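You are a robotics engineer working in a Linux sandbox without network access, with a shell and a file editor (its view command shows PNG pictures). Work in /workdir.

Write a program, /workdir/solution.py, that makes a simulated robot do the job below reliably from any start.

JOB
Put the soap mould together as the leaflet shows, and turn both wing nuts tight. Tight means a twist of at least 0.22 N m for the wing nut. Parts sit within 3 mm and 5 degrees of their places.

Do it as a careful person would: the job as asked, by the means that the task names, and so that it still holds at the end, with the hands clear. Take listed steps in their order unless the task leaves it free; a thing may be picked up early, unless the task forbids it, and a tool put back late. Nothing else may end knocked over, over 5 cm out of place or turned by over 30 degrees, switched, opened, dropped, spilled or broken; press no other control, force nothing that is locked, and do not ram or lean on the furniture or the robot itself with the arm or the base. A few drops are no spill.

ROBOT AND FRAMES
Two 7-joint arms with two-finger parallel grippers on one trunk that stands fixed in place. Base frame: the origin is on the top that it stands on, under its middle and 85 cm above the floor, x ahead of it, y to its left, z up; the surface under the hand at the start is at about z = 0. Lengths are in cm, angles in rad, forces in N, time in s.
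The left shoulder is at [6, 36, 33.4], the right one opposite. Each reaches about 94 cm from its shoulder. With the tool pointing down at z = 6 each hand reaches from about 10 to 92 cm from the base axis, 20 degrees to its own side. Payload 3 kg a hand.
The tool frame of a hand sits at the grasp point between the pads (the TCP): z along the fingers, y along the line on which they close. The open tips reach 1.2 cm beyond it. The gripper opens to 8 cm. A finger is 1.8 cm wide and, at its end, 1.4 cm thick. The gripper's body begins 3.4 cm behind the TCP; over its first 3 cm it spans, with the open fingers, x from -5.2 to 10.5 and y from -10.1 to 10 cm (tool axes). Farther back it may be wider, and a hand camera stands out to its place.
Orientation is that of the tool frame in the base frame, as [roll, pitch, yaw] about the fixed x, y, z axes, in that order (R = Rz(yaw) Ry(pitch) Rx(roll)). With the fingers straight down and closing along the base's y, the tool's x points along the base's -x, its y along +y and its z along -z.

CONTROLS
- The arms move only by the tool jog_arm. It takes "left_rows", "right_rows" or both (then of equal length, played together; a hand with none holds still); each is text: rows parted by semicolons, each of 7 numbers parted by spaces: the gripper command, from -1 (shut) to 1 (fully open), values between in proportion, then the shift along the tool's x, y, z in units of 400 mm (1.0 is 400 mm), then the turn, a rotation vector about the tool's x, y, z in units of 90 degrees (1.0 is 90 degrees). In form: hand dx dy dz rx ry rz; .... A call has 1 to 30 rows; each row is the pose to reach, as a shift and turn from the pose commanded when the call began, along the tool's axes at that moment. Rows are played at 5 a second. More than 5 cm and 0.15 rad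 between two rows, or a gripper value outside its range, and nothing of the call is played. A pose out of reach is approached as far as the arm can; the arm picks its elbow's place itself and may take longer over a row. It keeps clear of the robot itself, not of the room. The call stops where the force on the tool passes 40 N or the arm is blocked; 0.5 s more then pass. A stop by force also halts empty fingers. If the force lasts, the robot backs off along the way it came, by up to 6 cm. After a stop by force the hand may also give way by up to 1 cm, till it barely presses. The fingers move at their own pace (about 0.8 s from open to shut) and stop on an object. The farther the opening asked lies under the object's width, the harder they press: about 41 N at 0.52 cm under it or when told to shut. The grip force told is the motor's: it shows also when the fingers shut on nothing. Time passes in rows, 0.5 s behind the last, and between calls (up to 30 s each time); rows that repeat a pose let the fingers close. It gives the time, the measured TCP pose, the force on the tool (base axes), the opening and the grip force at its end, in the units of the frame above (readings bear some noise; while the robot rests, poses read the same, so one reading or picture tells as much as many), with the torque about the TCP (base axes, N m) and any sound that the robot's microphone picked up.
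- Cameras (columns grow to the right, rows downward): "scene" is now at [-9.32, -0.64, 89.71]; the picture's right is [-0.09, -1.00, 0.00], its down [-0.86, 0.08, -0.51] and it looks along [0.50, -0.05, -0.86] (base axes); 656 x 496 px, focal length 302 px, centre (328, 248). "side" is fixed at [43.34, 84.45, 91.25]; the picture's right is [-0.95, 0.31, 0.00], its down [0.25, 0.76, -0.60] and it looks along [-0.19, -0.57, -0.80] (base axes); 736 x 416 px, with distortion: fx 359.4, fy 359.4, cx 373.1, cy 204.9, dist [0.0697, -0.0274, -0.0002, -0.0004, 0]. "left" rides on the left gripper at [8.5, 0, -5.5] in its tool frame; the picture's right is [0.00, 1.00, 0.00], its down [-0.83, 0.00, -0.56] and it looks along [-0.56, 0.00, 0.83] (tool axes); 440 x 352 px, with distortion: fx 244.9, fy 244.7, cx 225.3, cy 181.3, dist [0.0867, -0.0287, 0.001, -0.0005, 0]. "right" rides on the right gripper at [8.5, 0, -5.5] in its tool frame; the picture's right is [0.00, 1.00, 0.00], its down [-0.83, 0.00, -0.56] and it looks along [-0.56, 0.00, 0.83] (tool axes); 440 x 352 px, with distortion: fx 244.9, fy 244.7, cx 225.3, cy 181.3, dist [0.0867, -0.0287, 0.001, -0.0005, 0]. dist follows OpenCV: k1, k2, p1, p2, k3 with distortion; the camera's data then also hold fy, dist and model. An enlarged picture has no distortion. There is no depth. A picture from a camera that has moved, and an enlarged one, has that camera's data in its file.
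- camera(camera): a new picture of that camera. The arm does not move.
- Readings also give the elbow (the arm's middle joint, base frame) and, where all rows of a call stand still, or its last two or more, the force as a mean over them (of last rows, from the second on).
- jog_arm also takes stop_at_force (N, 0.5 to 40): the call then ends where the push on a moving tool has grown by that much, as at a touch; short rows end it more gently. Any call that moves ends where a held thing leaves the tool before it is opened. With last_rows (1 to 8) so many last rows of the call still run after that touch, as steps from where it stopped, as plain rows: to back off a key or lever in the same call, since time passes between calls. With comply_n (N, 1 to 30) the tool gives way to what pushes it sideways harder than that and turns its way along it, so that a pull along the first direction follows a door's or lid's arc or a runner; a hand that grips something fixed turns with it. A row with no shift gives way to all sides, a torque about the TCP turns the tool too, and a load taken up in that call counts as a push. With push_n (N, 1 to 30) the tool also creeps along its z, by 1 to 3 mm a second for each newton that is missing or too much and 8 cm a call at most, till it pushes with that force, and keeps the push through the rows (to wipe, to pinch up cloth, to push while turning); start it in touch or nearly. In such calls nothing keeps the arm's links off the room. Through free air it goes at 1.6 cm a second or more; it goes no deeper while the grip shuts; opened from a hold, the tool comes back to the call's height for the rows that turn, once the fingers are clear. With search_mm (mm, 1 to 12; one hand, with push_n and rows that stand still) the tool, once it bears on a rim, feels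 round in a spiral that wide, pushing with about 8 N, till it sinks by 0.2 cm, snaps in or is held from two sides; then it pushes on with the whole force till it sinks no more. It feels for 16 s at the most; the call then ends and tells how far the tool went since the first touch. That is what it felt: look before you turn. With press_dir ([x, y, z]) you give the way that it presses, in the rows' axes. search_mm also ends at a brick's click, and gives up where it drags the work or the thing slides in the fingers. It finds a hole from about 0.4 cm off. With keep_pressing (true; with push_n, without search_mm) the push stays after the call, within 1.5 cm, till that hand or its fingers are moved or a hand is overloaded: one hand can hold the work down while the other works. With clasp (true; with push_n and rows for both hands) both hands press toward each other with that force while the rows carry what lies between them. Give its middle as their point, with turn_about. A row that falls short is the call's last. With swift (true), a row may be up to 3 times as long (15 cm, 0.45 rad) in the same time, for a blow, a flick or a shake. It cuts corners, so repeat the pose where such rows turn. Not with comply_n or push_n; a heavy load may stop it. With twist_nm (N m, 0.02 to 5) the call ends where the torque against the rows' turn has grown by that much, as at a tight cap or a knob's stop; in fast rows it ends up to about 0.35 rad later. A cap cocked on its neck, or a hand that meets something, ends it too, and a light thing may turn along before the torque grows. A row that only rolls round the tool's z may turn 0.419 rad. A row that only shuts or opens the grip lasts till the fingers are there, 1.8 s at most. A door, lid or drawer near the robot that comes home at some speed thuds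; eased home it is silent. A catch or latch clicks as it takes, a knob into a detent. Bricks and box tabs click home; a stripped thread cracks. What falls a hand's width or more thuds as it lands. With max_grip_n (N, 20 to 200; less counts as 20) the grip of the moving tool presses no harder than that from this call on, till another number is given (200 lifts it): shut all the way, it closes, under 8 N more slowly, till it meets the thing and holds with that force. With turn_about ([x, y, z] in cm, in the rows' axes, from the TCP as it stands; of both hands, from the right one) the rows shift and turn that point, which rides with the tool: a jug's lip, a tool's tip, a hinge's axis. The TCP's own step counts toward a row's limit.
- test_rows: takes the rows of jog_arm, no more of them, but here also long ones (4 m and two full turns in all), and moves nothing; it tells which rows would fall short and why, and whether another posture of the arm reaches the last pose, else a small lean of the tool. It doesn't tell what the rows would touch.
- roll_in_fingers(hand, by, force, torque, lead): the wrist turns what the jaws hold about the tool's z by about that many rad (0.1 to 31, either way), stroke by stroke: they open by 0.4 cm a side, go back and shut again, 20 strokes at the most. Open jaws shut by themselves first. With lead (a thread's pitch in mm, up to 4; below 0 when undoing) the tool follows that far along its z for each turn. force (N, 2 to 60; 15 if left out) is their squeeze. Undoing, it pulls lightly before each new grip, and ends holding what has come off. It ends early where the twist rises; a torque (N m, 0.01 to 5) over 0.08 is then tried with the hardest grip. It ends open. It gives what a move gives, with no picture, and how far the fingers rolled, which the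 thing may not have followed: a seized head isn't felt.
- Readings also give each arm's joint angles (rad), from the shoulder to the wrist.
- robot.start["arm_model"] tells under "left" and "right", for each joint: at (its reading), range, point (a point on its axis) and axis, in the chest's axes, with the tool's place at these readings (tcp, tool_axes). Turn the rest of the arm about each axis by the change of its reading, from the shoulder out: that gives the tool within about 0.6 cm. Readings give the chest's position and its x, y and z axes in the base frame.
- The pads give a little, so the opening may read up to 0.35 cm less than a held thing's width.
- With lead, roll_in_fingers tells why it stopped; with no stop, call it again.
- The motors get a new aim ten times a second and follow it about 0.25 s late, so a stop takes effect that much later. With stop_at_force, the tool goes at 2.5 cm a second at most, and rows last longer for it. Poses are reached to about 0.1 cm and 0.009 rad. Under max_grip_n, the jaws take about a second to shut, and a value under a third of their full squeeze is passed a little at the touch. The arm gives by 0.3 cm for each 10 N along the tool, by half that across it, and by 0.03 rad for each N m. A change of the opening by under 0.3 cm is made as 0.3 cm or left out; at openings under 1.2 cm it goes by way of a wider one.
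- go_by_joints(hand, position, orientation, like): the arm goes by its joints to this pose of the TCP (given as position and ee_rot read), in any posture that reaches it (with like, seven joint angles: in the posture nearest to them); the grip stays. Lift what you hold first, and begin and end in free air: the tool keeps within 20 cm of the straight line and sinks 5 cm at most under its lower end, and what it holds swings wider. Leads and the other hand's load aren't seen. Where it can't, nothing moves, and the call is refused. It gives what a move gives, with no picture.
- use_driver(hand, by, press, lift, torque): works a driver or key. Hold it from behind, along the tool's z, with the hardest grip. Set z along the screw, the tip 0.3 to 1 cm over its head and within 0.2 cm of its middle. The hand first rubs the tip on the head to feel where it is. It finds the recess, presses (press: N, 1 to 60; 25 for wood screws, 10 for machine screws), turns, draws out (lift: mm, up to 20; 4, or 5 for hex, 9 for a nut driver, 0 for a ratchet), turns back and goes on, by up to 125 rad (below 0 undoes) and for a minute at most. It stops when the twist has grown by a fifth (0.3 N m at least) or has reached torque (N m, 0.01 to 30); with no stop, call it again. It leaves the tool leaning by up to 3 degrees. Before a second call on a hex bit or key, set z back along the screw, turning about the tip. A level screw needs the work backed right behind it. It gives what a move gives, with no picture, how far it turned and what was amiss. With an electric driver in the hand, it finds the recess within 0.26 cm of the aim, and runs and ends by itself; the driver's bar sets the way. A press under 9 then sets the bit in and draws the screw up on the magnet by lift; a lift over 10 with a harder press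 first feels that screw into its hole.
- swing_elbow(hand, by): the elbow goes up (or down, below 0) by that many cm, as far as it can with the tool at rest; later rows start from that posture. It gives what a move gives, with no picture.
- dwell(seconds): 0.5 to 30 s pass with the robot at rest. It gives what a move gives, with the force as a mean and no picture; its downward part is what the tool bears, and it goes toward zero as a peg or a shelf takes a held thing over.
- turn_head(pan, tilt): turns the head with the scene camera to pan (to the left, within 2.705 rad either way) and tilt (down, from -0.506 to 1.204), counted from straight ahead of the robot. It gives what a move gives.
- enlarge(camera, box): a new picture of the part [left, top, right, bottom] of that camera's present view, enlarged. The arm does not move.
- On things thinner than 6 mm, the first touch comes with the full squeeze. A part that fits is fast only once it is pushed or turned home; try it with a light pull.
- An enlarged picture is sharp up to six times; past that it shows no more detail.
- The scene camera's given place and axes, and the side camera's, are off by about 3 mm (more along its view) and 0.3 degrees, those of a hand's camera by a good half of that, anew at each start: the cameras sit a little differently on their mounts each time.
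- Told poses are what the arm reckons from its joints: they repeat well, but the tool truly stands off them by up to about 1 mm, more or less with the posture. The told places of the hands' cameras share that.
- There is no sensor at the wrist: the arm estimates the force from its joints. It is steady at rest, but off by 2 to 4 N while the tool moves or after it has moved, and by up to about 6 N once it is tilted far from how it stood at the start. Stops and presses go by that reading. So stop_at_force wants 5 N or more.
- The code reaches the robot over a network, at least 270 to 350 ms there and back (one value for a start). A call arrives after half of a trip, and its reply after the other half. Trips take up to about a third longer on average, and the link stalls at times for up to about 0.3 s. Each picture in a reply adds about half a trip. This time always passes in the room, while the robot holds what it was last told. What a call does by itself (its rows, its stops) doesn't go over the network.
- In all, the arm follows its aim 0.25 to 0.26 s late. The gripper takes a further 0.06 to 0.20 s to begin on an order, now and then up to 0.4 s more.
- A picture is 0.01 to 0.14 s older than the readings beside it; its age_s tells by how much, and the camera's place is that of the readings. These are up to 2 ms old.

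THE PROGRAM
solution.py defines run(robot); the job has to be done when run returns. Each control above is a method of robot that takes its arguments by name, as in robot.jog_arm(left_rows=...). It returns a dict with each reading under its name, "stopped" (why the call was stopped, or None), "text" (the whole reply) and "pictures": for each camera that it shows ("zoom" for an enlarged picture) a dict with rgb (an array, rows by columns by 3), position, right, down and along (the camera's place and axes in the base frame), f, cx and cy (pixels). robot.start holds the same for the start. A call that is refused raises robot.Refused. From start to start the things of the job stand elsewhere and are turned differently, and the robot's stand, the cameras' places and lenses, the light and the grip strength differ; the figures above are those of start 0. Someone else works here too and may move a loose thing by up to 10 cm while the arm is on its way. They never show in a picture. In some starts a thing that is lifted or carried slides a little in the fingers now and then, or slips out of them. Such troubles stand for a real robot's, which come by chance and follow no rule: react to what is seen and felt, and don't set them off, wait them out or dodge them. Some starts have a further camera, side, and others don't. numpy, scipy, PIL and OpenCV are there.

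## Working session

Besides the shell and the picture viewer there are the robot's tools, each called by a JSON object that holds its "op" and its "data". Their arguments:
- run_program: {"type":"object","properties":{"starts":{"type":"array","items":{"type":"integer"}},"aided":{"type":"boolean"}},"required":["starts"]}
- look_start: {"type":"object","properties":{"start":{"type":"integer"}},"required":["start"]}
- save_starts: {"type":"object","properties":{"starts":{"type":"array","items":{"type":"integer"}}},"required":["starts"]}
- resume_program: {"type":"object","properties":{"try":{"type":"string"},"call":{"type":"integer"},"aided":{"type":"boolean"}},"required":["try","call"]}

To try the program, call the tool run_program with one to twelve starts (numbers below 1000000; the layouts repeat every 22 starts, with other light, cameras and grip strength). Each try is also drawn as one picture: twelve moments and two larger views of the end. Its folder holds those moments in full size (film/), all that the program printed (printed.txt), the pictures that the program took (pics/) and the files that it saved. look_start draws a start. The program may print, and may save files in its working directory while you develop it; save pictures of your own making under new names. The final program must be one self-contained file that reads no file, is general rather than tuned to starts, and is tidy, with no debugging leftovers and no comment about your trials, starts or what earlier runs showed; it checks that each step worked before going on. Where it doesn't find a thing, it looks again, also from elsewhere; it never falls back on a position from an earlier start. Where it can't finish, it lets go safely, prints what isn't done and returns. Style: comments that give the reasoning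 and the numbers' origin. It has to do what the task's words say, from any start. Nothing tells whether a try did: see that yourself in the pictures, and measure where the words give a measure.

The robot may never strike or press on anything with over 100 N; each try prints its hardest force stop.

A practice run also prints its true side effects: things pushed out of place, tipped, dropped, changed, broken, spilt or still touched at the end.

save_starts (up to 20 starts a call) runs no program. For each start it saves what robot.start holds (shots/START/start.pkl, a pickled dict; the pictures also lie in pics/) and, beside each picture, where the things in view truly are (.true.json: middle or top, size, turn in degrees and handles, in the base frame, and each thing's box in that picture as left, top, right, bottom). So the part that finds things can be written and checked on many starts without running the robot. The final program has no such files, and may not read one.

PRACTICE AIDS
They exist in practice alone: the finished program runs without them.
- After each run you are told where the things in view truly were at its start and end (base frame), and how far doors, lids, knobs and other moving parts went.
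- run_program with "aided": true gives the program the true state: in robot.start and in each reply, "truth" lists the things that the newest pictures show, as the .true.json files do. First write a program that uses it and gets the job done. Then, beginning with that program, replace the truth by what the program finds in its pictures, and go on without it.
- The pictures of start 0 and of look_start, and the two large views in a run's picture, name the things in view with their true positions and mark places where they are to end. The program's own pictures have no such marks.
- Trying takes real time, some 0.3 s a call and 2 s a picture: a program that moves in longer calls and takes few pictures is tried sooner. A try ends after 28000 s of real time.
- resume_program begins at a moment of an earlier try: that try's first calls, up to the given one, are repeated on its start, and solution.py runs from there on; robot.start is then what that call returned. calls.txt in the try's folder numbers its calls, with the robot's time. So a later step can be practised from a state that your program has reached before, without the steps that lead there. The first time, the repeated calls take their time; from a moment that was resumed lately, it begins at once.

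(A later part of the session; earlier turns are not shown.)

```bash
cd /workdir && cat dev/src/60_plans.py
```

```text
# ----------------------------------------------------------------------------
# Choosing how to take a part
# ----------------------------------------------------------------------------

# tool: the tool's pose in the part's frame. firm: whether the hold stands the push into a seat.
Grasp = collections.namedtuple("Grasp", "tool width cost firm", defaults=(0, 0, True))
Plan = collections.namedtuple("Plan", "arm part grasp target cost")
# Costs are in no unit: about 1 for each thing that is a little tight or awkward.
STOPOVER = 2  # the cost of setting a part down and taking it up again
AWKWARD = 9  # a way into the seat that costs more is weighed against a stopover
STEEPEST = 1.8  # a hand leans by 60 degrees at the most


def opening_for(width):
    """4 mm to spare on each side. Under 1.2 cm the jaws would go by way of a wider opening."""
    return max(width + 0.8, 1.25)


@functools.cache
def grasps(kind):
    """The ways to hold a kind of part."""
    shape, found = SHAPES[kind], []
    (length, thickness, height), all_round = shape.high - shape.low, range(-180, 180, 10)

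    def add(point, closing, straight, width, tilts, cost=0.0, pads=((0, 0),), firm=True):
        """Fingers along `straight`, or tilted about the line of closing. `point` lies at one of
        `pads`, which are places on the pad: along the tool's x and z."""
        for tilt, side, (aside, ahead) in itertools.product(tilts, (1, -1), pads):
            tool = tool_pose(point, side * closing, carry(turn(closing, tilt * DEG), straight)) @ shift(-aside, 0, -ahead)
            found.append(Grasp(tool, width, cost + abs(aside) + ahead ** 2, firm))

    if kind == "wing nut":
        # The wings' tips give a hold that leaves the hole free, however the nut lies.
        add((0, 0, 1.8), X, -Z, 4.1, all_round, pads=list(itertools.product((0, -0.35, 0.35, -0.7, 0.7), (0.15, 0.45, 0.7))))
        # Once it has rolled, the lower tip is 4 mm over the floor. Only level fingers get down to
        # that, and they catch it with the lowest corner of a pad.
        for roll, way in itertools.product((NUT_ROLL, -NUT_ROLL), (1, -1)):
            level, down = carry(turn(Z, roll), [X, way * Y])
            add(1.87 * Z + 0.4 * down, level, down, 4.05, range(-50, 51, 10), 1,
                [(0, 0.9), (0.45, 0.95), (-0.45, 0.95), (0.66, 0.96), (-0.66, 0.96)], firm=False)
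        # Upside down it stands on its wings' tips, which only the very ends of the pads get down to.
        add((0, 0, 1.8), X, Z, 4.1, range(-50, 51, 10), 1, [(0, 1.1), (0.45, 1.1), (-0.45, 1.1), (0.75, 1.1), (-0.75, 1.1)], firm=False)
        # To move it only: one finger under the hub and one between the wings.
        add((0, 0, 0.73), Z, Y, 1.46, all_round, 1, [(0, ahead) for ahead in (0.5, 0.8, 1.05, 1.25, 1.45)], firm=False)
    elif kind == "clamp block":
        for level, (closing, width) in itertools.product((1.1, 2.7, 4.5), ((Y, 2.6), (X, 3.6))):
            add((0, 0, level), closing, -Z, width, all_round, pads=((0, 0), (0, 0.6), (0, 1.1)))
        add((0.65, 0, 4.9), X, -Z, 4.9, all_round, 0.3, pads=((0, 0), (0, 0.4)))
    else:
        # The pads lie between the notches: on a whole tooth, and in the mould within a cell
        # or, half off the board's end, outside the sides.
        places = (2.1, 6.4) if kind in ("side", "long divider") else (2.7, 3.3, 7.55)
        for place, way in itertools.product(places, (1, -1)):
            cost = 0.15 * place + (place > 7)
            for depth in (0.35, 0.05):
                add((way * place, 0, height - depth), Y, -Z, thickness, range(-45, 46, 15), cost + 0.35 - depth)
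            add((way * place, 0, 0.35), Y, Z, thickness, range(-45, 46, 15), cost)
            for face in (1, -1):
                # A flat board is taken by its edges, with the tips short of what it lies on.
                add((way * place, face * (thickness / 2 - 1.3), height / 2), Z, face * Y, height, [0], cost,
                    [(0, ahead) for ahead in (0, 0.3, 0.85) if ahead < thickness - 0.3])
        if kind in ("end", "cross divider"):
            # Their tops are plain: only an end in the camera's view tells if they slide in the fingers.
            ends = [(length / 2, 0, height), (-length / 2, 0, height)]
            for k, grasp in enumerate(found):
                local = carry(inv(grasp.tool @ CAMERA), ends)
                found[k] = grasp._replace(cost=grasp.cost + 3 * (np.abs(local[:, 1] / local[:, 2]).min() > 0.6))
    hands = np.array([grasp.tool @ hand_boxes(opening_for(grasp.width)) for grasp in found])
    return [grasp for grasp, room in zip(found, clearance(hands, shape.boxes)) if room > 0.1]


def crowding(obstacles, tools, widths):
    """What it costs to come down to these tool poses with open fingers; inf where the hand would touch."""
    opened = {width: hand_boxes(opening_for(width)) for width in set(widths)}
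    hands = np.array(tools)[:, None] @ np.array([opened[width] for width in widths])
    fingers, body = np.full((2, len(hands)), 2.0)
    for height in (0, 1.5, 3, 5):
        free = (fingers > 0.04) & (body > 0.3)
        for room, boxes in ((fingers, hands[free, :6]), (body, hands[free, 6:])):
            room[free] = np.minimum(room[free], clearance(lifted(boxes, height), obstacles, 2))
    cost = 3 * np.maximum(0, 0.5 - fingers) + np.maximum(0, 1.5 - body)
    return np.where((fingers > 0.04) & (body > 0.3), cost, np.inf)


def slant(tool, where):
    """How far a tool in a part's frame is from pointing down, in units of 35 degrees: the tilt of its camera."""
    return np.arccos(np.clip(-(where[..., 2, :3] * tool[..., :3, 2]).sum(-1), -1, 1)) / (35 * DEG)


def ways_to_hold(bench, part, where):
    """The grasps for which there is room with a part at some pose, the cheapest first, with their costs."""
    choice = [grasp for grasp in grasps(part.kind) if slant(grasp.tool, where) < 2]
    if not choice:
        return []
    costs = crowding(bench.boxes((part,)), [where @ grasp.tool for grasp in choice], [grasp.width for grasp in choice])
    costs += [grasp.cost + 0.5 * slant(grasp.tool, where) for grasp in choice]
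    return [(costs[k], choice[k]) for k in costs.argsort() if costs[k] < np.inf]


def cheapest(plans):
    return min(filter(None, plans), key=lambda plan: plan.cost, default=None)


def plan_move(arms, part, targets, steepest):
    """The easiest way for one arm to take a part to one of `targets`, pairs of cost and pose; or None."""
    bench, ways = arms[0].bench, ways_to_hold(arms[0].bench, part, part.pose)
    if not ways or not targets:
        return None
    obstacles, reaches = bench.boxes((part,)), {}
    tools, poses = np.array([grasp.tool for _, grasp in ways]), np.array([where for _, where in targets])
    slants = slant(tools[:, None], poses)
    # The loose holds on a nut will do to set it on the floor, but not on its stud.
    allowed = (slants < steepest) & np.logical_or.outer([grasp.firm for _, grasp in ways], poses[:, 2, 3] < BASE_TOP)
    costs = np.where(allowed, slants, np.inf) + np.add.outer([way[0] for way in ways], [each[0] for each in targets])
    pairs = np.transpose(np.unravel_index(costs.argsort(axis=None)[:np.isfinite(costs).sum()], costs.shape))
    best, tried = Plan(None, part, None, None, np.inf), 0
    for first in range(0, len(pairs), 300):
        way, target = pairs[first:first + 300].T
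        if costs[way[0], target[0]] > best.cost or tried > 500:
            break
        batch = costs[way, target] + crowding(obstacles, poses[target] @ tools[way], [ways[k][1].width for k in way])
        for k, arm in itertools.product(batch.argsort()[:40], arms):
            grasp, where = ways[way[k]][1], poses[target[k]]
            cost = batch[k] + 0.5 * (arm is not arms[0])  # changing arms takes two long moves
            if cost + 0.3 < best.cost:
                if (arm, way[k]) not in reaches:
                    reaches[arm, way[k]] = arm.approach(part.pose @ grasp.tool)
                joints, strain = reaches[arm, way[k]]
                if cost + strain < best.cost:
                    tried += 1
                    best = cheapest([best, Plan(arm, part, grasp, where, cost + strain + arm.approach(where @ grasp.tool, joints)[1])])
    return best if best.arm else None


def seat_poses(bench, kind, seat):
    """The poses of a part that count as being in its seat."""
    count = {"clamp block": 1, "wing nut": 12}.get(kind, 2)
    return [(0, bench.frame @ seat @ turn(Z, 2 * np.pi * k / count)) for k in range(count)]


def free_spots(bench, part):
    """Places where a block or a nut has a level floor to itself: between the robot and the base, and in the racks."""
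    spots = carry(bench.frame, list(itertools.product((-23, -20, -13, -10, -3.5), range(-27, 25, 6), [0])))
    spots[:, 2] = bench.floor(spots)
    pad = box(*[(-0.45 * part.shape.size, 0.45 * part.shape.size)] * 2, (0.3, 5))
    return [spot for spot in spots if clearance(pose(spot) @ pad[None], bench.boxes((part,))) > 0.1
            and (bench.floor(carry(pose(spot) @ pad, CUBE.corners)) == spot[2]).all()]


@functools.cache
def ways_to_lie(kind):
    """Poses in which to let go of a block or a nut on the floor, what they cost, and which of them each settles in."""
    if kind == "clamp block":
        ways = [(turn(axis, 90 * DEG), 0, 0) for axis in (0 * X, X, -X, -Y)]
    else:
        # Let go up to 30 degrees off upright, a nut rocks onto its foot: it topples only from 43 on.
        ways = [(turn(X, lean * 10 * DEG) @ turn(Z, roll), (lean / 1.8) ** 2, -lean)
                for roll in (0, NUT_ROLL, -NUT_ROLL) for lean in range(-3, 4)]
        # Let go aslant on its wings' tips, it tips onto its side.
        ways += [(turn(axis, lean * DEG) @ turn(Z, roll), cost, step) for axis in (X, -X) for lean, roll, cost, step in
                 ((90, NUT_ROLL, 0, 0), (90, -NUT_ROLL, 0, 0), (120, 0, 3, -1), (140, 0, 4, -2))]
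    poses, costs, steps = map(np.array, zip(*ways))
    poses = poses @ pose(-SHAPES[kind].middle)
    poses[:, 2, 3] -= [carry(where, SHAPES[kind].corners)[:, 2].min() for where in poses]
    return poses, costs, np.arange(len(ways)) + steps


def bearings(tools):
    """The heading, in twelfths of a turn, and the tilt, in tens of degrees, of tools that close level."""
    return (np.round(np.arctan2(-tools[:, 0, 1], tools[:, 1, 1]) / (30 * DEG)).astype(int) % 12,
            np.round(np.arctan2(tools[:, 2, 0], -tools[:, 2, 2]) / (10 * DEG)).astype(int))


@functools.cache
def rough_reach(arm, point, heading, tilt):
    return arm.approach(from_above(point, heading * 30 * DEG, tilt * 10 * DEG))[1]


def stopovers(arms, part, seat):
    """Poses in which to set a block or a nut down, each with the cost of the best way on into the seat.

    The costs are worked out backward from the seat, for hand poses rounded to a lattice.
    """
    bench, held = arms[0].bench, grasps(part.kind)
    obstacles, spots = bench.boxes((part,)), free_spots(bench, part)
    tools, widths, efforts, firm = map(np.array, zip(*held))
    lies, lie_costs, settles = ways_to_lie(part.kind)

    def holds(poses, obstacles):
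        """Which grasps have room at which of these poses, the tools there, and the costs."""
        placed, slants = poses[:, None] @ tools, slant(tools, poses[:, None])
        which, grasp = np.nonzero((np.abs(placed[..., 2, 1]) < 0.1) & (slants < STEEPEST))
        free = crowding(obstacles, placed[which, grasp], widths[grasp]) < np.inf
        which, grasp = which[free], grasp[free]
        return which, grasp, placed[which, grasp], slants[which, grasp] + efforts[grasp] / 2

    # For each arm and grasp: the cost of finishing with the part in that hand.
    finish = np.full((len(arms), len(held)), np.inf)
    _, grasp, placed, costs = holds(np.array([where for _, where in seat_poses(bench, part.kind, seat)]), obstacles)
    for row, arm in zip(finish, arms):
        point = tuple(placed[:, :3, 3].mean(0).round())
        np.minimum.at(row, grasp, costs + [rough_reach(arm, point, *bearing) for bearing in zip(*bearings(placed))])
    finish[:, ~firm] = np.inf

    # For each arm, spot, yaw of the part and hold on the floor: the cost of having the hand there.
    lie, grasp, placed, costs = holds(lies, box((-40, 40), (-40, 40), (-9, 0))[None])
    headings, tilts = bearings(placed)
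    stances, stance = np.unique(np.c_[tilts, np.ceil(4 * placed[:, 2, 3]) / 4], axis=0, return_inverse=True)
    lattice = list(itertools.product(spots, range(12), stances))
    crowded = crowding(obstacles, [from_above(spot + height * Z, heading * 30 * DEG, tilt * 10 * DEG)
                                   for spot, heading, (tilt, height) in lattice], [2] * len(lattice))
    table = np.array([[cost + rough_reach(arm, tuple(spot + 2 * Z), heading, tilt) if cost < np.inf else cost
                       for cost, (spot, heading, (tilt, _)) in zip(crowded, lattice)] for arm in arms])
    hand = table.reshape(len(arms), len(spots), 12, -1)[:, :, (np.arange(12)[:, None] + headings) % 12, stance] + costs

    for _ in range(2):  # once to stand it up, and once to bring it to where that can be done
        onward = np.full((len(lies), 12, len(spots)), np.inf)
        np.minimum.at(onward, lie, (hand + finish[:, None, None, grasp]).min(0).T)
        onward = onward[settles].T + lie_costs + STOPOVER
        np.minimum.at(finish.T, grasp, (hand + onward[:, :, lie]).min((1, 2)).T)
    return [(onward[k, yaw, m], pose(spots[k]) @ turn(Z, yaw * 30 * DEG) @ lies[m]) for k, yaw, m in np.argwhere(onward < np.inf)]


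def plan_fit(arms, part, seat):
    """Straight into the seat. With a board the hand stays within 35 degrees of upright, so its camera sees the way in."""
    return plan_move(arms, part, seat_poses(arms[0].bench, part.kind, seat), 1 if part.is_board else STEEPEST)


def settled(part, where):
    """The pose in which a part comes to rest when it is let go on the floor."""
    lies, _, settles = ways_to_lie(part.kind)
    lie = (lies[:, 2, :3] @ where[2, :3]).argmax()
    return where @ inv(lies[lie]) @ lies[settles[lie]]


def plan_detour(arms, part, seat):
    """To a place from which a block or a nut goes on better, and not to one where it has been. Or None."""
    targets, unwanted = stopovers(arms, part, seat), part.visited + [part.pose]
    for _ in range(8):
        targets = [(cost, where) for cost, where in targets if all(np.greater(gap(where, each), (3, 0.4)).any() for each in unwanted)]
        plan = plan_move(arms, part, targets, STEEPEST)
        if plan is None:
            return None
        # The lattice is rough: make sure of the move after this one.
        promised = next(cost for cost, where in targets if np.array_equal(where, plan.target))
        now, part.pose = part.pose, settled(part, plan.target)
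        onward = plan_move(arms, part, seat_poses(arms[0].bench, part.kind, seat)
                           + [target for target in targets if target[0] < promised - STOPOVER], STEEPEST)
        part.pose = now
        if onward and onward.cost < promised + 3:
            return plan
        unwanted = [plan.target]
    return None


def handiness(arms, part, where):
    """From 0 to 1: how well hands get at a part that is left on the floor at some pose."""
    bench, poses = arms[0].bench, [where]
    if part.kind == "wing nut" and abs(where[2, 2]) < 0.7:  # on its side, it may roll either way
        level = tool_pose(carry(where, part.shape.middle), Z, where[:3, 2] * (1, 1, 0))
        poses = [level @ turn(Z, roll) @ pose(-part.shape.middle) for roll in (NUT_ROLL, -NUT_ROLL)]
    counts = []
    for where in (bench.laid(part.shape, each) for each in poses):
        tools = np.reshape([where @ grasp.tool for _, grasp in ways_to_hold(bench, part, where)], (-1, 4, 4))
        stances = {(tuple(tool[:3, 3].round()), *bearing) for tool, *bearing in zip(tools, *bearings(tools))}
        ways = {stance[1:] for stance in stances if any(rough_reach(arm, *stance) < 4 for arm in arms)}
        counts.append(min(len(ways), 4))
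    return np.sqrt(counts).mean() / 2


def plan_drag(arms, part):
    """For a part that no grasp gets at: where to press on it, and where to draw it, out into the open. Or None."""
    bench, corners = arms[0].bench, carry(part.pose, part.shape.corners)
    obstacles, bottom = bench.boxes((part,)), corners[:, 2].min()
    spots = carry(part.pose, part.shape.spots)
    aside = np.linalg.norm((spots - part.middle)[:, :2], axis=1)
    top = np.r_[part.middle[:2], spots[aside < aside.min() + 1, 2].max()]

    def pressing(point, stances):
        """The tools, by heading and tilt, that have the lower edge of their tips just over a point."""
        return [from_above(point + 0.3 * Z, heading * 30 * DEG, tilt * 10 * DEG) @ shift(tilt / 5, 0, -1.2)
                for heading, tilt in stances]

    def room(move):
        """How far the moved part is from the things that rise above what it lies on."""
        rising = obstacles[:, 2, 3] + np.abs(obstacles[:, 2, :3]).sum(1) > bottom + move[2] + 0.3
        return clearance(pose(move) @ part.boxes, obstacles[rising], 1.5)

    stances = list(itertools.product(range(12), np.arange(-3, 4) * 1.5))
    tools, plans = pressing(top, stances), []
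    starts = [(cost + abs(stance[1]) / 2 + arm.approach(tool)[1], arm, stance, tool) for cost, stance, tool
              in zip(crowding(obstacles, tools, [0] * len(tools)), stances, tools) if cost < np.inf for arm in arms]
    starts = sorted((start for start in starts if start[0] < np.inf), key=lambda start: start[0])[:16]
    if not starts:
        return None
    for length, bearing in itertools.product((3, 6, 10), np.arange(12) * 30 * DEG):
        move = carry(turn(Z, bearing), length * X)
        if min(room(share * move) for share in spread(length, 0.7)) < min(room(0 * move), 0.2) - 0.05:
            continue
        crowded = np.max([crowding(obstacles, pressing(top + share * move, [start[2] for start in starts]), [0] * len(starts))
                          for share in (0.3, 0.65, 1)], 0)
        move[2] = min(0, bench.floor(corners + move).min() - bottom)
        target = pose(move) @ part.pose
        plan = cheapest(Plan(arm, part, Grasp(inv(part.pose) @ tool), target,
                             cost + more + rough_reach(arm, tuple((top + move).round()), *stance))
                        for (cost, arm, stance, tool), more in zip(starts, crowded) if more < np.inf)
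        if plan and plan.cost < np.inf:
            # Best is where it can be taken; next best, on toward the open ground beside the racks.
            to_go = min(np.linalg.norm(carry(bench.frame, (-15, y, 0)) - top - move) for y in (-19, 19))
            been = sum(gap(target, each)[0] < 2 for each in part.visited)
            plans.append(plan._replace(cost=plan.cost + 0.1 * length + 0.3 * to_go + 3 * been
                                       - 2 * room(move) - 12 * handiness(arms, part, target)))
    return cheapest(plans)


def meetings(giver, given, taken):
    """Poses in the air for a part that two hands hold by these grasps, each wrist on its own side."""
    wrists = np.array([carry(grasp.tool, -20 * Z) for grasp in (given, taken)])
    middle = (given.tool[:3, 3] + taken.tool[:3, 3]) / 2
    leftward = unit(wrists[0] - wrists[1]) * np.sign(giver.chain.shoulder[1])
    upward = np.cross(np.cross(leftward, wrists.mean(0) - middle + (0.1, 0.2, 0.3)), leftward)
    return [shift(x, 0, z) @ turn(Z, yaw * DEG) @ turn(Y, lean * DEG) @ inv(tool_pose(middle, leftward, upward))
            for lean, (x, z), yaw in itertools.product((0, -30), ((33, 26), (38, 36)), (0, 25, -25))]


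def plan_handover(arms, part, seat):
    """Two plans for a board or a block: one arm takes it and holds it out, the other takes it on into the seat. Or None."""
    bench = arms[0].bench

    def within_reach(arm, where):
        ways = ((cost + arm.approach(where @ grasp.tool)[1], grasp) for cost, grasp in ways_to_hold(bench, part, where))
        return [Plan(arm, part, grasp, where, cost)
                for cost, grasp in itertools.islice((way for way in ways if way[0] < np.inf), 30)]

    pairs = [pair for giver, taker in (arms, arms[::-1]) for pair in itertools.product(
        within_reach(giver, part.pose),
        [plan for _, where in seat_poses(bench, part.kind, seat) for plan in within_reach(taker, where)])]
    for give, receive in sorted(pairs, key=lambda pair: pair[0].cost + pair[1].cost):
        # Each hand comes or goes along its fingers, and the robot keeps 2 cm between them.
        hands = [plan.grasp.tool @ np.array([shift(z=-back) for back in (0, 3, 6)])[:, None]
                 @ hand_boxes(opening_for(plan.grasp.width) + 1) for plan in (give, receive)]
        if min(clearance(hands[0], hands[1][0]).min(), clearance(hands[1], hands[0][0]).min()) < 2.2:
            continue
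        for meeting in meetings(give.arm, give.grasp, receive.grasp):
            arms_there, strain = [], 0
            for plan, hand in zip((give, receive), hands):
                tool = meeting @ plan.grasp.tool
                joints, cost = plan.arm.posture(tool, None, tool @ shift(z=-6))
                strain += cost + 9 * (clearance(meeting @ hand, bench.boxes((part,))).min() < 2)
                if strain > 2:
                    break
                arms_there.append(np.concatenate([plan.arm.chain.limbs(joints)[0], meeting @ hand[0]]))
            else:
                if clearance(*arms_there) > 2.2:
                    return give._replace(target=meeting), receive
    return None
```

```bash
cd /workdir && cat dev/src/70_hands.py
```

```text
# ----------------------------------------------------------------------------
# Taking and placing
# ----------------------------------------------------------------------------

class Lost(Setback):
    """A part is not where it was thought to be."""

    def __init__(self, part, how):
        super().__init__(f"the {part.kind} {how}")
        self.part = part


def steer(arm, goal, **options):
    """Straight to a tool pose. Going on from the commanded pose takes out what the arm lags by."""
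    return arm.line(goal @ inv(arm.pose) @ arm.aim, **options)


def lower(arm, goal, force):
    """Down to a tool pose and 3 mm on, as the arm gives that much. Returns how far over it the tool stops."""
    steer(arm, lifted(goal, -0.3), stride=0.4, stop_at_force=force)
    return arm.pose[2, 3] - goal[2, 3]


def work_in(arm, goal):
    """The same for a fit, which has only 0.6 mm of play: where the part bears on a rim, it feels round for its way."""
    short, before = lower(arm, goal, 8), np.inf
    while 0.25 < short < before - 0.15:
        arm.play([arm.aim] * 2, push_n=10, search_mm=3, press_dir=(-arm.aim[2, :3]).tolist())
        short, before = arm.pose[2, 3] - goal[2, 3], short
    return short


def check_grip(arm):
    """The jaws stay apart by the part's width, less the give of the pads, while they hold it."""
    part = arm.held
    part.pose = arm.pose @ arm.hold
    if not max(arm.grasp.width - 0.45, 0.15) < arm.width < arm.grasp.width + 0.3:
        arm.held = None
        # The first place to look for it is on whatever lies under the hand.
        falls = np.array([lifted(part.pose, -depth) for depth in np.arange(0, 60, 0.5)])
        part.pose = falls[(clearance(falls[:, None] @ part.shape.boxes, arm.bench.boxes((part,))) < 0).argmax()]
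        raise Lost(part, "is not in the fingers")


def close_on(arm, part, grasp):
    """Shuts the fingers on a part. The pads bring it into their plane and leave it as it is otherwise."""
    off = step_of(inv(arm.pose) @ part.pose @ grasp.tool) * (1, 0, 1, 0, 1, 0)
    arm.grip(0)
    arm.held, arm.grasp, arm.hold = part, grasp, from_step(off) @ inv(grasp.tool)
    check_grip(arm)


def look_at_hold(arm, picture):
    """Measures how the part lies in the fingers.

    One view can hardly tell a shift along the part from one toward the camera, so a slide counts
    only where it explains the picture clearly better than a firm hold does.
    """
    part = arm.held
    fits = [fit_pose(part.shape, arm.pose @ arm.hold, [picture], (slide, 0.05, slide, 0.003, swing, 0.01),
                     [], reach, arm.pose[:3, :3])
            for slide, swing, reach in ((0.04, 0.01, 0.15), (0.3, 0.08, 0.3), (0.6, 0.2, 0.8))]
    where, support = fits[np.argmax([support - 0.04 * k for k, (_, support) in enumerate(fits)])]
    if support < 0.35:
        raise Setback(f"the {part.kind} does not lie in the fingers as it should")
    arm.hold, part.pose = inv(arm.pose) @ where, where


def reach_for(plan, opening):
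    """Brings the hand over a part and looks where exactly that is."""
    arm, part = plan.arm, plan.part
    arm.other.park()
    arm.grip(opening)
    arm.hover(part.pose @ plan.grasp.tool, 5)
    picture = snap(arm, np.r_[carry(part.pose, part.shape.corners), around(part.middle, 3.5)])
    where, support = fit_pose(part.shape, part.pose, [picture], (0.2, 0.2, 0.02, 0.01, 0.01, 0.05), arm.bench.hiders((part,)), 0.35)
    if support < 0.4 or gap(where, part.pose)[1] > 10 * DEG:
        raise Lost(part, "is no longer where it was")
    part.pose = where
    part.visited.append(where)


def touch_down(arm, goal, beyond, force):
    """Down to a tool pose and so far beyond it, from 6 mm over it slowly; returns whether the fingers met something."""
    arm.line(lifted(goal, 2.5))
    return (steer(arm, lifted(goal, 0.6), stride=0.5, stop_at_force=8)
            or steer(arm, lifted(goal, -beyond), stride=0.1, stop_at_force=force))


def take(plan):
    """Takes the part and lifts it clear."""
    arm, part, grasp = plan.arm, plan.part, plan.grasp
    reach_for(plan, opening_for(grasp.width))
    # A lying nut gets away from fingers that are even 1 mm off the floor, so there they bear on it with some 6 N.
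    goal, (beyond, force) = part.pose @ grasp.tool, (0, 8) if grasp.firm else (0.25, 14)
    if touch_down(arm, goal, beyond, force) and gap(goal, arm.pose)[0] > 0.3:
        raise Lost(part, "was not found by the fingers")
    close_on(arm, part, grasp)
    arm.line(arm.above(arm.aim, 2), stride=1.5)
    check_grip(arm)


def drag(plan):
    """Draws a part along the floor under the tips of the shut fingers."""
    arm, part = plan.arm, plan.part
    move = (plan.target - part.pose)[:3, 3] * (1, 1, 0)
    reach_for(plan, 0)
    if not touch_down(arm, part.pose @ plan.grasp.tool, 1, 8):
        raise Lost(part, "was not found by the fingers")
    start, count = arm.aim, round(np.linalg.norm(move) / 0.4)
    arm.play([pose(move * k / count) @ start for k in range(count + 1)], push_n=7, press_dir=(-start[2, :3]).tolist())
    part.pose = pose(arm.pose[:3, 3] - start[:3, 3]) @ part.pose
    arm.line(arm.above(arm.aim, 5), stride=2)


def hand_over(give, receive):
    """One arm takes the part and holds it out; the other takes it from there."""
    giver, taker, part = give.arm, receive.arm, give.part
    take(give)
    giver.travel(give.target @ give.grasp.tool)
    check_grip(giver)
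    look_at_hold(giver, snap(giver))
    taker.grip(opening_for(receive.grasp.width) + 1)
    taker.travel(part.pose @ receive.grasp.tool @ shift(z=-6))
    check_grip(giver)
    in_front = [(CUBE, each) for each in giver.pose @ hand_boxes(giver.width)]
    part.pose, support = fit_pose(part.shape, part.pose, [snap(taker)], (0.15,) * 3 + (0.02,) * 3, in_front, 0.4)
    if support < 0.35 or steer(taker, part.pose @ receive.grasp.tool, stride=0.5, stop_at_force=8):
        taker.line(taker.aim @ shift(z=-6))
        raise Setback(f"the {taker.side} hand does not get at the {part.kind}")
    close_on(taker, part, receive.grasp)
    giver.held = None
    giver.grip(opening_for(give.grasp.width) + 1)
    giver.line(giver.aim @ shift(z=-6))
    giver.park()
    check_grip(taker)


def let_go(arm):
    """Opens the fingers and rises clear of the part."""
    part, arm.held = arm.held, None
    part.pose = arm.pose @ arm.hold
    arm.grip(opening_for(arm.grasp.width))
    arm.line(arm.above(arm.aim, 5), stride=2)


def bring(arm, target, height):
    """Carries the held part to some height over a pose, and measures its hold there."""
    arm.hover(target @ inv(arm.hold), height)
    check_grip(arm)
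    look_at_hold(arm, snap(arm))


def set_down(arm, target):
    """Puts the held part on the table or the board."""
    part = arm.held
    bring(arm, target, 3)
    goal = target @ inv(arm.hold)
    arm.line(lifted(goal, 1))
    lower(arm, goal, 5)
    check_grip(arm)
    arm.line(lifted(arm.aim, 0.15))  # pressed on the floor, a leaning part would be flicked away
    let_go(arm)


def put_back(arm):
    """Returns the held part to where it was taken from or, with no way there, lowers it onto what is under it."""
    part = arm.held
    try:
        arm.hover(part.visited[-1] @ inv(arm.hold), 3)
        work_in(arm, part.visited[-1] @ inv(arm.hold))
    except Setback:
        lower(arm, lifted(arm.pose, -carry(arm.pose @ arm.hold, part.shape.corners)[:, 2].min()), 5)
    let_go(arm)


# How far over its seat each kind first meets the mould.
ENTRY = {"side": BASE_TOP - GROOVE_FLOOR, "long divider": BASE_TOP - GROOVE_FLOOR, "end": MOULD_TOP - BASE_TOP,
         "cross divider": MOULD_TOP - BASE_TOP, "clamp block": STUD_TOP - BASE_TOP, "wing nut": STUD_TOP - THREAD_TOP}


def see_mould(bench, picture, reach=0.25):
    """The mould's frame as a picture has it, which takes out what the arm is off by just there."""
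    boards = [part for part in bench.seated() if part.is_board]
    shape = assembly(tuple((part.kind, *step_of(part.seat).round(6)) for part in boards))
    return fit_pose(shape, bench.frame, [picture], reach * np.array([0.4, 0.4, 0.2, 0.008, 0.008, 0.02]),
                    bench.hiders(boards)[1:], reach)[0]


def put_in(arm, target):
    """Puts the held part into its seat, steering by pictures that show both it and the base."""
    part, bench = arm.held, arm.bench
    seat, entry = inv(bench.frame) @ target, ENTRY[part.kind]
    bring(arm, target, entry + 2)
    for _ in range(3):
        arm.line(lifted(target, entry + 1.5) @ inv(arm.hold))
        for height in (0.8, 0.3):
            picture = snap(arm)
            check_grip(arm)
            look_at_hold(arm, picture)
            goal = see_mould(bench, picture) @ seat @ inv(arm.hold)
            steer(arm, lifted(goal, entry + height))
        short = work_in(arm, goal)
        check_grip(arm)
        if short < 0.35:
            let_go(arm)
            return check_seat(arm, part, target)
        arm.line(lifted(arm.aim, entry + 1 - short), stride=1)
    raise Setback(f"the {part.kind} stops {10 * short:.0f} mm over its seat")


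def in_place(part, target):
    """Whether a part is as near its place as the job asks: 3 mm and 5 degrees. A nut may have gone on down its thread."""
    off, angle = part.middle - carry(target, part.shape.middle), gap(part.pose, target)[1]
    if part.kind == "wing nut":
        return np.linalg.norm([*off[:2], max(off[2], 0)]) < 0.3 and angle < 20 * DEG
    return np.linalg.norm(off) < 0.3 and angle < 4.5 * DEG


def check_seat(arm, part, target):
    """Looks whether the part, let go, stands in its seat."""
    bench = arm.bench
    picture = snap(arm, np.r_[carry(target, part.shape.corners), around(part.middle, 6)])
    part.pose = target
    frame = see_mould(bench, picture)
    where, support = fit_pose(part.shape, frame @ inv(bench.frame) @ target, [picture],
                              (0.1, 0.1, 0.1, 0.05, 0.05, 0.05), bench.hiders((part,)), 0.25)
    part.pose = bench.frame @ inv(frame) @ where
    if support < 0.35 or not in_place(part, target):
        raise Lost(part, "does not stand in its seat")
    part.pose, part.seat = target, inv(bench.frame) @ target


# ----------------------------------------------------------------------------
# Tightening
# ----------------------------------------------------------------------------

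# The fingers work as a spanner: 2.2 cm apart and across the wings, they meet them after 43 degrees.
# Squeezed between the pads instead, the wings' tips would cam out before the nut is tight.
SPANNER, CLEAR_OF_WINGS, PLAY = 2.2, 5.4, 43 * DEG
TWIST = 0.6  # N m: the 0.22 asked for, and the 0.3 by which the arm's reading may be off


def spin(arm, angle, stride=0.4, **options):
    """Turns the hand about its fingers, clockwise from above. Returns why it stopped, if it did."""
    start, count = arm.aim, int(np.ceil(abs(angle) / stride))
    stopped = arm.play([start @ turn(Z, angle * k / count) for k in (*range(1, count + 1), count)], **options)
    if stopped:
        arm.aim = start @ turn(Z, yaw_of(inv(start) @ arm.pose))
    return stopped


def tighten(arms, nut):
    """Runs a nut down its stud by half turns, and pulls it tight."""
    bench = arms[0].bench

    def across(where):
        """The hand over the stud, its pads level with the wings all the way down."""
        return from_above((*where[:2, 3], bench.frame[2, 3] + BLOCK_TOP + 2.1), yaw_of(where))

    options = [(arm.approach(tool)[1] + 3 * (arm is not arms[0]), arm, tool)
               for arm in arms for tool in (across(nut.pose), across(nut.pose) @ turn(Z, np.pi))]
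    _, arm, tool = min(options, key=lambda option: option[0])
    arm.other.park()
    arm.grip(CLEAR_OF_WINGS)
    arm.hover(tool, 3)
    stud = see_stud(arm, nut)
    # Each stroke ends at the same roll of the wrist, so that the strokes lie mid-way between its stops.
    end = (np.pi + PLAY) / 2
    spin(arm, (arm.roll + yaw_of(tool) - yaw_of(across(nut.pose)) + end) % np.pi - end - arm.roll)
    if steer(arm, pose(across(stud)[:3, 3], arm.pose[:3, :3]), stride=0.5, stop_at_force=8):
        raise Setback("the fingers do not get down beside the wing nut")
    # 6 mm of thread at a pitch of 1 mm are 12 half turns; some strokes are shorter.
    for _ in range(20):
        arm.grip(SPANNER)
        holds = "torque" in str(spin(arm, end - arm.roll, twist_nm=TWIST))
        if holds:
            # Ease off, and feel slowly that it is the nut that holds against the hand.
            spin(arm, -0.5)
            holds = "torque" in str(spin(arm, 0.9, stride=0.05, twist_nm=TWIST))
        wings = arm.aim @ turn(Z, -PLAY)
        nut.pose = pose(nut.pose[:3, 3]) @ turn(Z, yaw_of(wings))
        spin(arm, -0.5)
        arm.grip(CLEAR_OF_WINGS)
        if holds:
            break
        spin(arm, yaw_of(inv(arm.aim) @ wings) - np.pi * (arm.roll > PLAY))
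    else:
        raise Setback("the wing nut does not get tight")
    arm.line(lifted(wings, 3))
    see_stud(arm, nut)
    if nut.pose[2, 3] - bench.frame[2, 3] > BLOCK_TOP + 0.3:
        raise Setback("the wing nut is stuck above its block")
    nut.tight = True


def see_stud(arm, nut):
    """Measures how high a nut is on its stud and how its wings stand. Returns the stud's foot."""
    picture = snap(arm, around(nut.middle, 8))
    stud = see_mould(arm.bench, picture) @ shift(*nut.seat[:2, 3])
    where, support = max((fit_pose(nut.shape, stud @ shift(z=height) @ turn(Z, yaw_of(nut.pose) + off * DEG), [picture],
                                   (0.03, 0.03, 0.2, 0.01, 0.01, 0.2), arm.bench.hiders((nut,)), 0.3)
                          for height in (BLOCK_TOP, THREAD_TOP) for off in (0, -15, 15)), key=lambda fit: fit[1])
    if support < 0.35:
        raise Lost(nut, "is not to be seen on its stud")
    nut.pose = where
    return stud
```

```bash
cd /workdir && cat dev/src/80_job.py; cat dev/trace.py; cat dev/hooks.py
```

```text
# ----------------------------------------------------------------------------
# The job
# ----------------------------------------------------------------------------

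QUARTER = turn(Z, 90 * DEG)
# The leaflet's steps: each part's kind and its seat in the frame of the mould. A nut goes as
# far as the start of its thread; a block's lip points at the middle.
LEAFLET = ([("side", shift(x, 0, GROOVE_FLOOR) @ QUARTER) for x in (SIDE_X, -SIDE_X)]
           + [("long divider", shift(0, 0, GROOVE_FLOOR) @ QUARTER)]
           + [("end", shift(0, y, BASE_TOP)) for y in (END_Y, -END_Y)]
           + [("cross divider", shift(0, y, BASE_TOP)) for y in (0, CELL_Y, -CELL_Y)]
           + [("clamp block", shift(0, way * STUD_Y, BASE_TOP) @ turn(Z, -way * 90 * DEG)) for way in (1, -1)]
           + [("wing nut", shift(0, y, THREAD_TOP)) for y in (STUD_Y, -STUD_Y)])
KIT = collections.Counter(kind for kind, _ in LEAFLET)
# Places for the camera that between them look behind everything on the bench.
OUTLOOKS = [(31, -3, 50), (28, -20, 42), (30, 16, 42), (42, -6, 42)]


class Job:
    def __init__(self, robot):
        readings, self.bench = dict(robot.start), Bench()
        self.left, self.right = (Arm(robot, side, readings, self.bench) for side in ("left", "right"))
        self.left.other, self.right.other = self.right, self.left

    @property
    def arms(self):
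        """Both arms, the one that is over the bench first."""
        return sorted((self.left, self.right), key=lambda arm: abs(arm.pose[1, 3]))

    def loose(self, kind):
        return [part for part in self.bench.parts if part.kind == kind and part.seat is None]

    def missing(self, kind):
        return KIT[kind] - sum(part.kind == kind for part in self.bench.parts)

    # Finding things

    def survey(self):
        """Finds the base, measures both cameras on it and finds the parts."""
        bench = self.bench
        for arm in self.arms:
            arm.line(shift(-8, 0, max(4, 38 - arm.aim[2, 3])) @ arm.aim)
        for eye in OUTLOOKS:
            overlook(self.left, eye)
            picture = mosaic(self.left)
            frame, support = find_base(picture)
            if support > 0.45:
                break
        else:
            raise Setback("the base is nowhere to be seen")
        bench.frame = frame
        bench.parts = [Part(kind, frame @ slot) for kind, slot in SLOTS]
        calibrate(self.left, [picture])
        picture.wood = self.left.wood
        for part, (_, slot) in zip(bench.parts, SLOTS):
            part.pose = bench.frame @ slot
        bench.parts = [part for part in bench.parts if verify(
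            part.kind, part.pose, [picture], bench.hiders((part,)), (0.3, 0.05, 0.02, 0.02, 0.005, 0.005), 0.3)[1] > 0.45]
        self.search(picture)
        calibrate(self.right)

    def search(self, picture):
        """Looks closely at whatever in a wide picture may be a missing part."""
        bench = self.bench
        guesses = {kind: [Part(kind, where) for where, score in sightings(kind, picture, bench) if score > 0.35]
                   for kind in KIT if self.missing(kind)}
        likely = {kind: parts[:self.missing(kind)] for kind, parts in guesses.items()}
        bench.parts += sum(likely.values(), [])  # to keep the hand off them meanwhile
        for kind, parts in guesses.items():
            for part in parts[:len(likely[kind]) + 2]:
                if part in bench.parts or self.missing(kind):
                    self.confirm(part)

    def confirm(self, part):
        """Keeps a part among the known ones only if close pictures show it near its pose."""
        bench = self.bench
        edgewise = carry(part.pose, [(x, 0, z) for x in (-12, 0, 12) for z in (-20, 25)]) if part.is_board else ()
        pictures = close_ups([arm for arm in self.arms if arm.wood is not None], part.middle, part.shape.size / 2, edgewise)
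        if part in bench.parts:
            bench.parts.remove(part)
        if pictures:
            where, support = recognise(part.kind, pictures, part.middle, bench)
            if support > 0.48:
                # What lies about on the floor lies on it: that is surer than the height in the pictures.
                laid = bench.laid(part.shape, where)
                part.pose, part.seat, part.tight = laid if gap(laid, where)[0] < 0.35 else where, None, False
                bench.parts.append(part)

    def find(self, kind, seat):
        """Looks until no part of a kind is missing: in the seat, which it may have slipped into, then all over."""
        if self.missing(kind):
            self.confirm(Part(kind, self.bench.frame @ seat))
        for eye in OUTLOOKS:
            if self.missing(kind):
                overlook(self.left, eye)
                self.search(mosaic(self.left))
        if not self.loose(kind):
            raise Stuck(f"no {kind} is to be seen")

    # Putting together

    def fit_next(self, kind, seat):
        """One move toward a step of the leaflet: the plainest that is open."""
        self.left.errand = self.right.errand = None
        for part in self.loose(kind):
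            if kind == "wing nut" and np.abs(part.pose[2, [0, 2]]).max() < np.sin(NUT_ROLL / 2):
                self.confirm(part)  # it lay with level wings when it was seen, and may have rolled since
        self.find(kind, seat)
        parts, arms = self.loose(kind), self.arms
        for part, (_, target) in itertools.product(parts, seat_poses(self.bench, kind, seat)):
            if in_place(part, target):
                part.seat = inv(self.bench.frame) @ target
                return
        plan = cheapest(plan_fit(arms, part, seat) for part in parts)
        if not parts[0].is_board and (plan is None or plan.cost > AWKWARD):
            detour = cheapest(plan_detour(arms, part, seat) for part in parts)
            if detour and detour is cheapest([plan, detour]):
                take(detour)
                set_down(detour.arm, detour.target)
                return self.confirm(detour.part)
        if plan:
            take(plan)
            return put_in(plan.arm, plan.target)
        for part in parts:
            if kind != "wing nut" and (plans := plan_handover(arms, part, seat)):
                hand_over(*plans)
                return put_in(plans[1].arm, plans[1].target)
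        # Only what lies on the floor can be dragged, not what has come to lie on the mould.
        if plan := cheapest(plan_drag(arms, part) for part in parts if part.middle[2] < 4.5):
            drag(plan)
            return self.confirm(plan.part)
        for part in parts:
            self.confirm(part)
        raise Stuck(f"no hand gets at the {kind}")

    def free_hands(self):
        """Gets both hands empty and into free air. Returns the parts that they held."""
        held = [arm.held for arm in self.arms if arm.held]
        for arm in self.arms:
            if arm.held:
                with contextlib.suppress(Lost):
                    check_grip(arm)
                    put_back(arm)
            if arm.opening == 0:
                arm.grip(opening_for(arm.width))
            if arm.pose[2, 3] < 15:
                arm.line(arm.above(arm.aim, 4))
        return held

    def recover(self, setback):
        """Notes where a move went wrong, so that the next plan is another, and looks for what has gone astray."""
        print(f"Setback: {setback}")
        lost = [setback.part] if isinstance(setback, Lost) else []
        for arm in self.arms:
            if arm.errand is not None:
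                arm.mishaps.append((arm.errand, 1 if lost else 4))
                arm.errand = None
        for part in lost + self.free_hands():
            self.confirm(part)

    def fitted(self, kind, seat):
        """The part of that kind that is in a seat, if one is."""
        return next((part for part in self.bench.seated() if part.kind == kind and gap(part.seat, seat)[0] < 1), None)

    def is_done(self, kind, seat):
        part = self.fitted(kind, seat)
        return part is not None and (kind != "wing nut" or part.tight)

    def steps_left(self):
        return [kind for kind, seat in LEAFLET if not self.is_done(kind, seat)]

    def assemble(self):
        for kind, seat in LEAFLET:
            # A lying nut takes up to six moves, and more if it falls. Three looks that bring up no way on are enough.
            patience = 24
            while not self.is_done(kind, seat):
                part = self.fitted(kind, seat)
                if patience <= 0:
                    raise Setback(f"the {kind} is not {'tight' if part else 'in'}")
                patience -= 1
                try:
                    if part:
                        tighten(self.arms, part)
                    else:
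                        self.fit_next(kind, seat)
                except Setback as setback:
                    patience -= 7 if isinstance(setback, Stuck) else 0
                    self.recover(setback)

    def inspect(self):
        """A last look at the whole mould: every part has to show in its seat."""
        bench = self.bench
        pictures = close_ups(self.arms, carry(bench.frame, MOULD_TOP * Z), 13)
        if not pictures:
            raise Setback("the mould could not be looked over")
        for picture in pictures:
            picture.camera = bench.frame @ inv(see_mould(bench, picture, 0.6)) @ picture.camera
        for part in bench.seated():
            fits = [verify(part.kind, part.pose, [picture], bench.hiders((part,)), (0.1,) * 3 + (0.02,) * 3, 0.25)
                    for picture in pictures]
            least = 0.45 if part.is_board else 0.35  # the small parts show fewer of their edges from afar
            if not any(support > least and gap(where, part.pose)[0] < 0.4 for where, support in fits):
                raise Setback(f"a {part.kind} does not show in its seat")


def run(robot):
    job = Job(robot)
    try:
        job.survey()
        job.assemble()
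        job.inspect()
        print("The mould is together and both wing nuts are tight.")
    except Exception as reason:  # whatever the trouble is, the hands still have to let go and get clear
        print(f"Not done: {reason}. Steps left: {', '.join(job.steps_left()) or 'none known'}.")
        job.free_hands()
    for arm in job.arms:
        with contextlib.suppress(Setback):
            arm.park()


# ---------------- dev only ----------------
import pickle as _pk, time as _tm, traceback as _tb, base64 as _b64
np.set_printoptions(suppress=True, precision=2, linewidth=200)
_LOG = []; _TAPE = []; _STATES = {}; _N = [0]; _D = [0]; _TRUTH = [None]; _T = [0]; _JOB = [None]
RESUMES = []
def log(*a):
    _LOG.append(f"{_N[0]:4d} {_T[0]:6.1f} " + "  " * _D[0] + " ".join(str(x) for x in a))
class _Rec:
    def __init__(s, r): s._r = r; s.start = r.start; s.Refused = r.Refused
    def __getattr__(s, name):
        def call(**k):
            try: rep = getattr(s._r, name)(**k)
            except s.Refused as e:
                log('REFUSED', name, e); _TAPE.append((name, k, str(e))); raise
            _N[0] += 1; _T[0] = rep.get('t', _T[0])
            if rep.get('truth'): _TRUTH[0] = rep['truth']
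            c = dict(rep)
            if c.get('pictures'): c['pictures'] = {n: dict(p, rgb=cv2.imencode('.png', np.ascontiguousarray(p['rgb']))[1]) for n, p in c['pictures'].items()}
            _TAPE.append((name, k, c))
            if name not in ('enlarge', 'camera', 'test_rows'):
                side = k.get('hand') or ('left' if 'left_rows' in k else 'right')
                o = {a: (np.round(b, 2).tolist() if not isinstance(b, str) else b) for a, b in k.items() if a not in ('left_rows', 'right_rows', 'hand', 'position', 'orientation', 'like')}
                extra = [l for l in rep['text'].split('\n') if any(w in l.lower() for w in ('sound', 'microphone', 'felt', 'sank', 'search'))]
                log('.', name[:3], side[0], np.array(rep[side + '_position']), 'F', np.array(rep[side + '_wrist_force']), 'M', np.array(rep[side + '_torque']), 'w', rep[side + '_gripper_width'], o or '', (rep['stopped'] or '')[:90].replace('the force on the tool changed by as much as was asked','TOUCH'), extra or '')
            return rep
        return call
def _p(T):
    J = _JOB[0]
    if J is not None and J.bench.frame is not None: T = inv(J.bench.frame) @ T
    return f"{T[:3,3]} r{Rotation.from_matrix(T[:3,:3]).as_euler('xyz',degrees=True).round(1)}"
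def _wrap(name, before=None, after=None, owner=None):
    f = getattr(owner, name) if owner else globals()[name]
    def g(*a, **k):
        if before: log(name, before(*a, **k))
        _D[0] += bool(before); t0 = _tm.process_time()
        try: r = f(*a, **k)
        finally: _D[0] -= bool(before)
        if after: log(name, '->', after(r, *a, **k), f'{_tm.process_time()-t0:.1f}s')
        return r
    setattr(owner, name, g) if owner else globals().__setitem__(name, g)
def _tl(T): return round(np.arctan2(T[2, 0], -T[2, 2]) / DEG)
def _plan(p, *a, **k):
    if p is None: return 'NONE'
    return f"{p.arm.side} {p.part.kind} c{p.cost:.1f} at{p.grasp.tool[:3,3]} w{p.grasp.width:.2f} tilt {_tl(p.part.pose@p.grasp.tool)}->{_tl(p.target@p.grasp.tool)} from {_p(p.part.pose)} to {_p(p.target)}"
def _state(job):
    return _pk.dumps(dict(frame=job.bench.frame, parts=[{k: v for k, v in p.__dict__.items() if k != 'shape'} for p in job.bench.parts],
        arms={a.side: dict(mount=a.mount, wood=a.wood, aim=a.aim, opening=a.opening) for a in job.arms}))
def _restore(job, s):
    s = _pk.loads(s); job.bench.frame = s['frame']; job.bench.parts = []
    for d in s['parts']:
        p = Part(d['kind'], d['pose']); p.__dict__.update(d); job.bench.parts.append(p)
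    for a in job.arms: a.__dict__.update(s['arms'][a.side])
def _mark(job, *a):
    if not any(arm.held for arm in job.arms): _STATES[_N[0]] = _state(job)
    return 'STATE ' + ' '.join(x if isinstance(x, str) else getattr(x, 'kind', None) or str(x[:3, 3]) for x in a)
_FITS = []; _PICS = {}; _KEEP = []; _SEATS = {}
def _conv(x):
    if isinstance(x, Picture):
        if not hasattr(x, 'no'): x.no = len(_PICS); _PICS[x.no] = cv2.imencode('.jpg', x.rgb.round().astype(np.uint8), [cv2.IMWRITE_JPEG_QUALITY, 98, cv2.IMWRITE_JPEG_SAMPLING_FACTOR, cv2.IMWRITE_JPEG_SAMPLING_FACTOR_444])[1]
        return dict(PIC=x.no, v={k: (v if k != 'fingers' else [f for _, f in v]) for k, v in x.__dict__.items() if k != 'rgb'})
    if isinstance(x, Shape):
        return dict(SHAPE=([n for n in SHAPES if SHAPES[n] is x] + [n for n, v in globals().items() if v is x] + [_SEATS.get(id(x))])[0])
    if isinstance(x, Bench): return dict(BENCH=(x.frame, x.stand, [{k: v for k, v in p.__dict__.items() if k != 'shape'} for p in x.parts]))
    if isinstance(x, (list, tuple)): return [_conv(y) for y in x]
    return x
def _record(name):
    f = globals()[name]
    def g(*a, **k):
        c = _conv(a) if not _Q[0] else None
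        r = f(*a, **k)
        if c is not None: _FITS.append((_N[0], name, c, {n: _conv(v) for n, v in k.items()}, _conv(r), _TRUTH[0]))
        return r
    globals()[name] = g
_assembly = assembly
def assembly(seats):
    s = _assembly(seats); _SEATS[id(s)] = seats; return s
#HOOKS
_run = run
def run(robot):
    _TAPE.append(('start', {}, robot.start))
    init = Job.__init__; RESUME = min(RESUMES, key=lambda r: abs(r[2] - robot.start.get('t', 0))) if RESUMES and robot.start.get('t', 1) > 0.5 else None
    if RESUME:
        robot.start['pictures'] = {c: robot.camera(camera=c)['pictures'][c] for c in ('left', 'right')}
        RESUME = (RESUME[0] + 2,) + RESUME[1:]
    def _init(job, r):
        init(job, r); _JOB[0] = job
        if RESUME:
            _N[0] = RESUME[0]; _restore(job, _b64.b64decode(RESUME[1])); job.survey = lambda: None
    Job.__init__ = _init
    try: _run(_Rec(robot))
    except Exception: log(_tb.format_exc()); print(_tb.format_exc()[-600:])
    finally:
        open('log.txt', 'w').write('\n'.join(_LOG) + '\n')
        _pk.dump(dict(tape=_TAPE, states=_STATES, fits=_FITS, pics=_PICS, resume=RESUME), open('tape.pkl', 'wb'))
        print('calls', _N[0], 't', _T[0], 'cpu', round(_tm.process_time()), 'MB', __import__('resource').getrusage(0).ru_maxrss // 1024)
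_Q = [0]
def _quiet(name):
    f = globals()[name]
    def g(*a, **k):
        _Q[0] += 1
        try: return f(*a, **k)
        finally: _Q[0] -= 1
    globals()[name] = g
_quiet('recognise'); _quiet('verify'); _quiet('sightings')
for _n in ('recognise', 'sightings', 'verify', 'fit_pose'): _record(_n)
_wrap('recognise', lambda kind, pics, point, b: f"{kind} {point}", lambda r, *a: f"{r[1]:.2f} {_p(r[0])}")
_wrap('sightings', lambda kind, *a, **k: kind, lambda r, *a, **k: [(w[:3, 3].round(1).tolist(), round(float(s), 2)) for w, s in r[:5]])
_wrap('take', _plan)
for _n in ('put_in', 'set_down'): _wrap(_n, lambda arm, t: _p(t))
_wrap('hand_over', lambda a, b: _plan(a) + ' => ' + _plan(b))
_wrap('check_seat', lambda *a: '', lambda r, arm, part, t: 'ok')
_wrap('tighten', lambda arms, nut: _mark(_JOB[0], nut))
_wrap('spin', None, lambda r, arm, angle, *a, **k: f"{angle/DEG:.0f}: roll {arm.roll/DEG:.0f} {str(r)[:70]}" if k or r else '#')
_wrap('calibrate', lambda arm, *a: arm.side, lambda r, arm, *a: f"{arm.bench.frame[:3,3]} {yaw_of(arm.bench.frame)/DEG:.2f} {step_of(arm.mount)*[1,1,1,57,57,57]}")
_wrap('put_back', lambda arm: '')
_wrap('lower', None, lambda r, *a, **k: f"{r:.2f}")
_wrap('look_at_hold', None, lambda r, arm, *a, **k: f"{step_of(arm.grasp.tool @ arm.hold)*[1,1,1,57,57,57]}")
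_wrap('fit_pose', None, lambda r, shape, guess, *a, **k: f"{([n for n in SHAPES if SHAPES[n] is shape]+['MOULD'])[0]} {r[1]:.2f} {_p(r[0])} moved {step_of(inv(guess)@r[0])*[1,1,1,57,57,57]}" if not _Q[0] else '#')
_wrap('fit_next', _mark, None, Job)
_wrap('recover', lambda j, s: f"SETBACK {s}", None, Job)
_log0 = log
def log(*a):
    if not any((isinstance(x, str) and x == '#') for x in a): _log0(*a)
_wrap('route', None, lambda r, *a, **k: '#' if r else 'NONE', Arm)
_insp = Job.inspect
def _inspect(job):
    global verify
    v = verify; out = []
    def w(kind, g, *a, **k):
        r = v(kind, g, *a, **k); out.append(f"{kind[:5]} {r[1]:.2f}/{gap(r[0], g)[0]:.2f}"); return r
    verify = w
    try: _insp(job)
    finally: verify = v; log('INSPECT', ' '.join(out))
Job.inspect = _inspect
_wrap('drag', _plan)
for _n in ('plan_detour', 'plan_drag'): _wrap(_n, None, lambda r, *a: 'NONE' if r is None else f'c{r.cost:.1f}')
_print = print
def print(*a):
    if not str(a[0]).startswith('Setback'): _print(*a)
```

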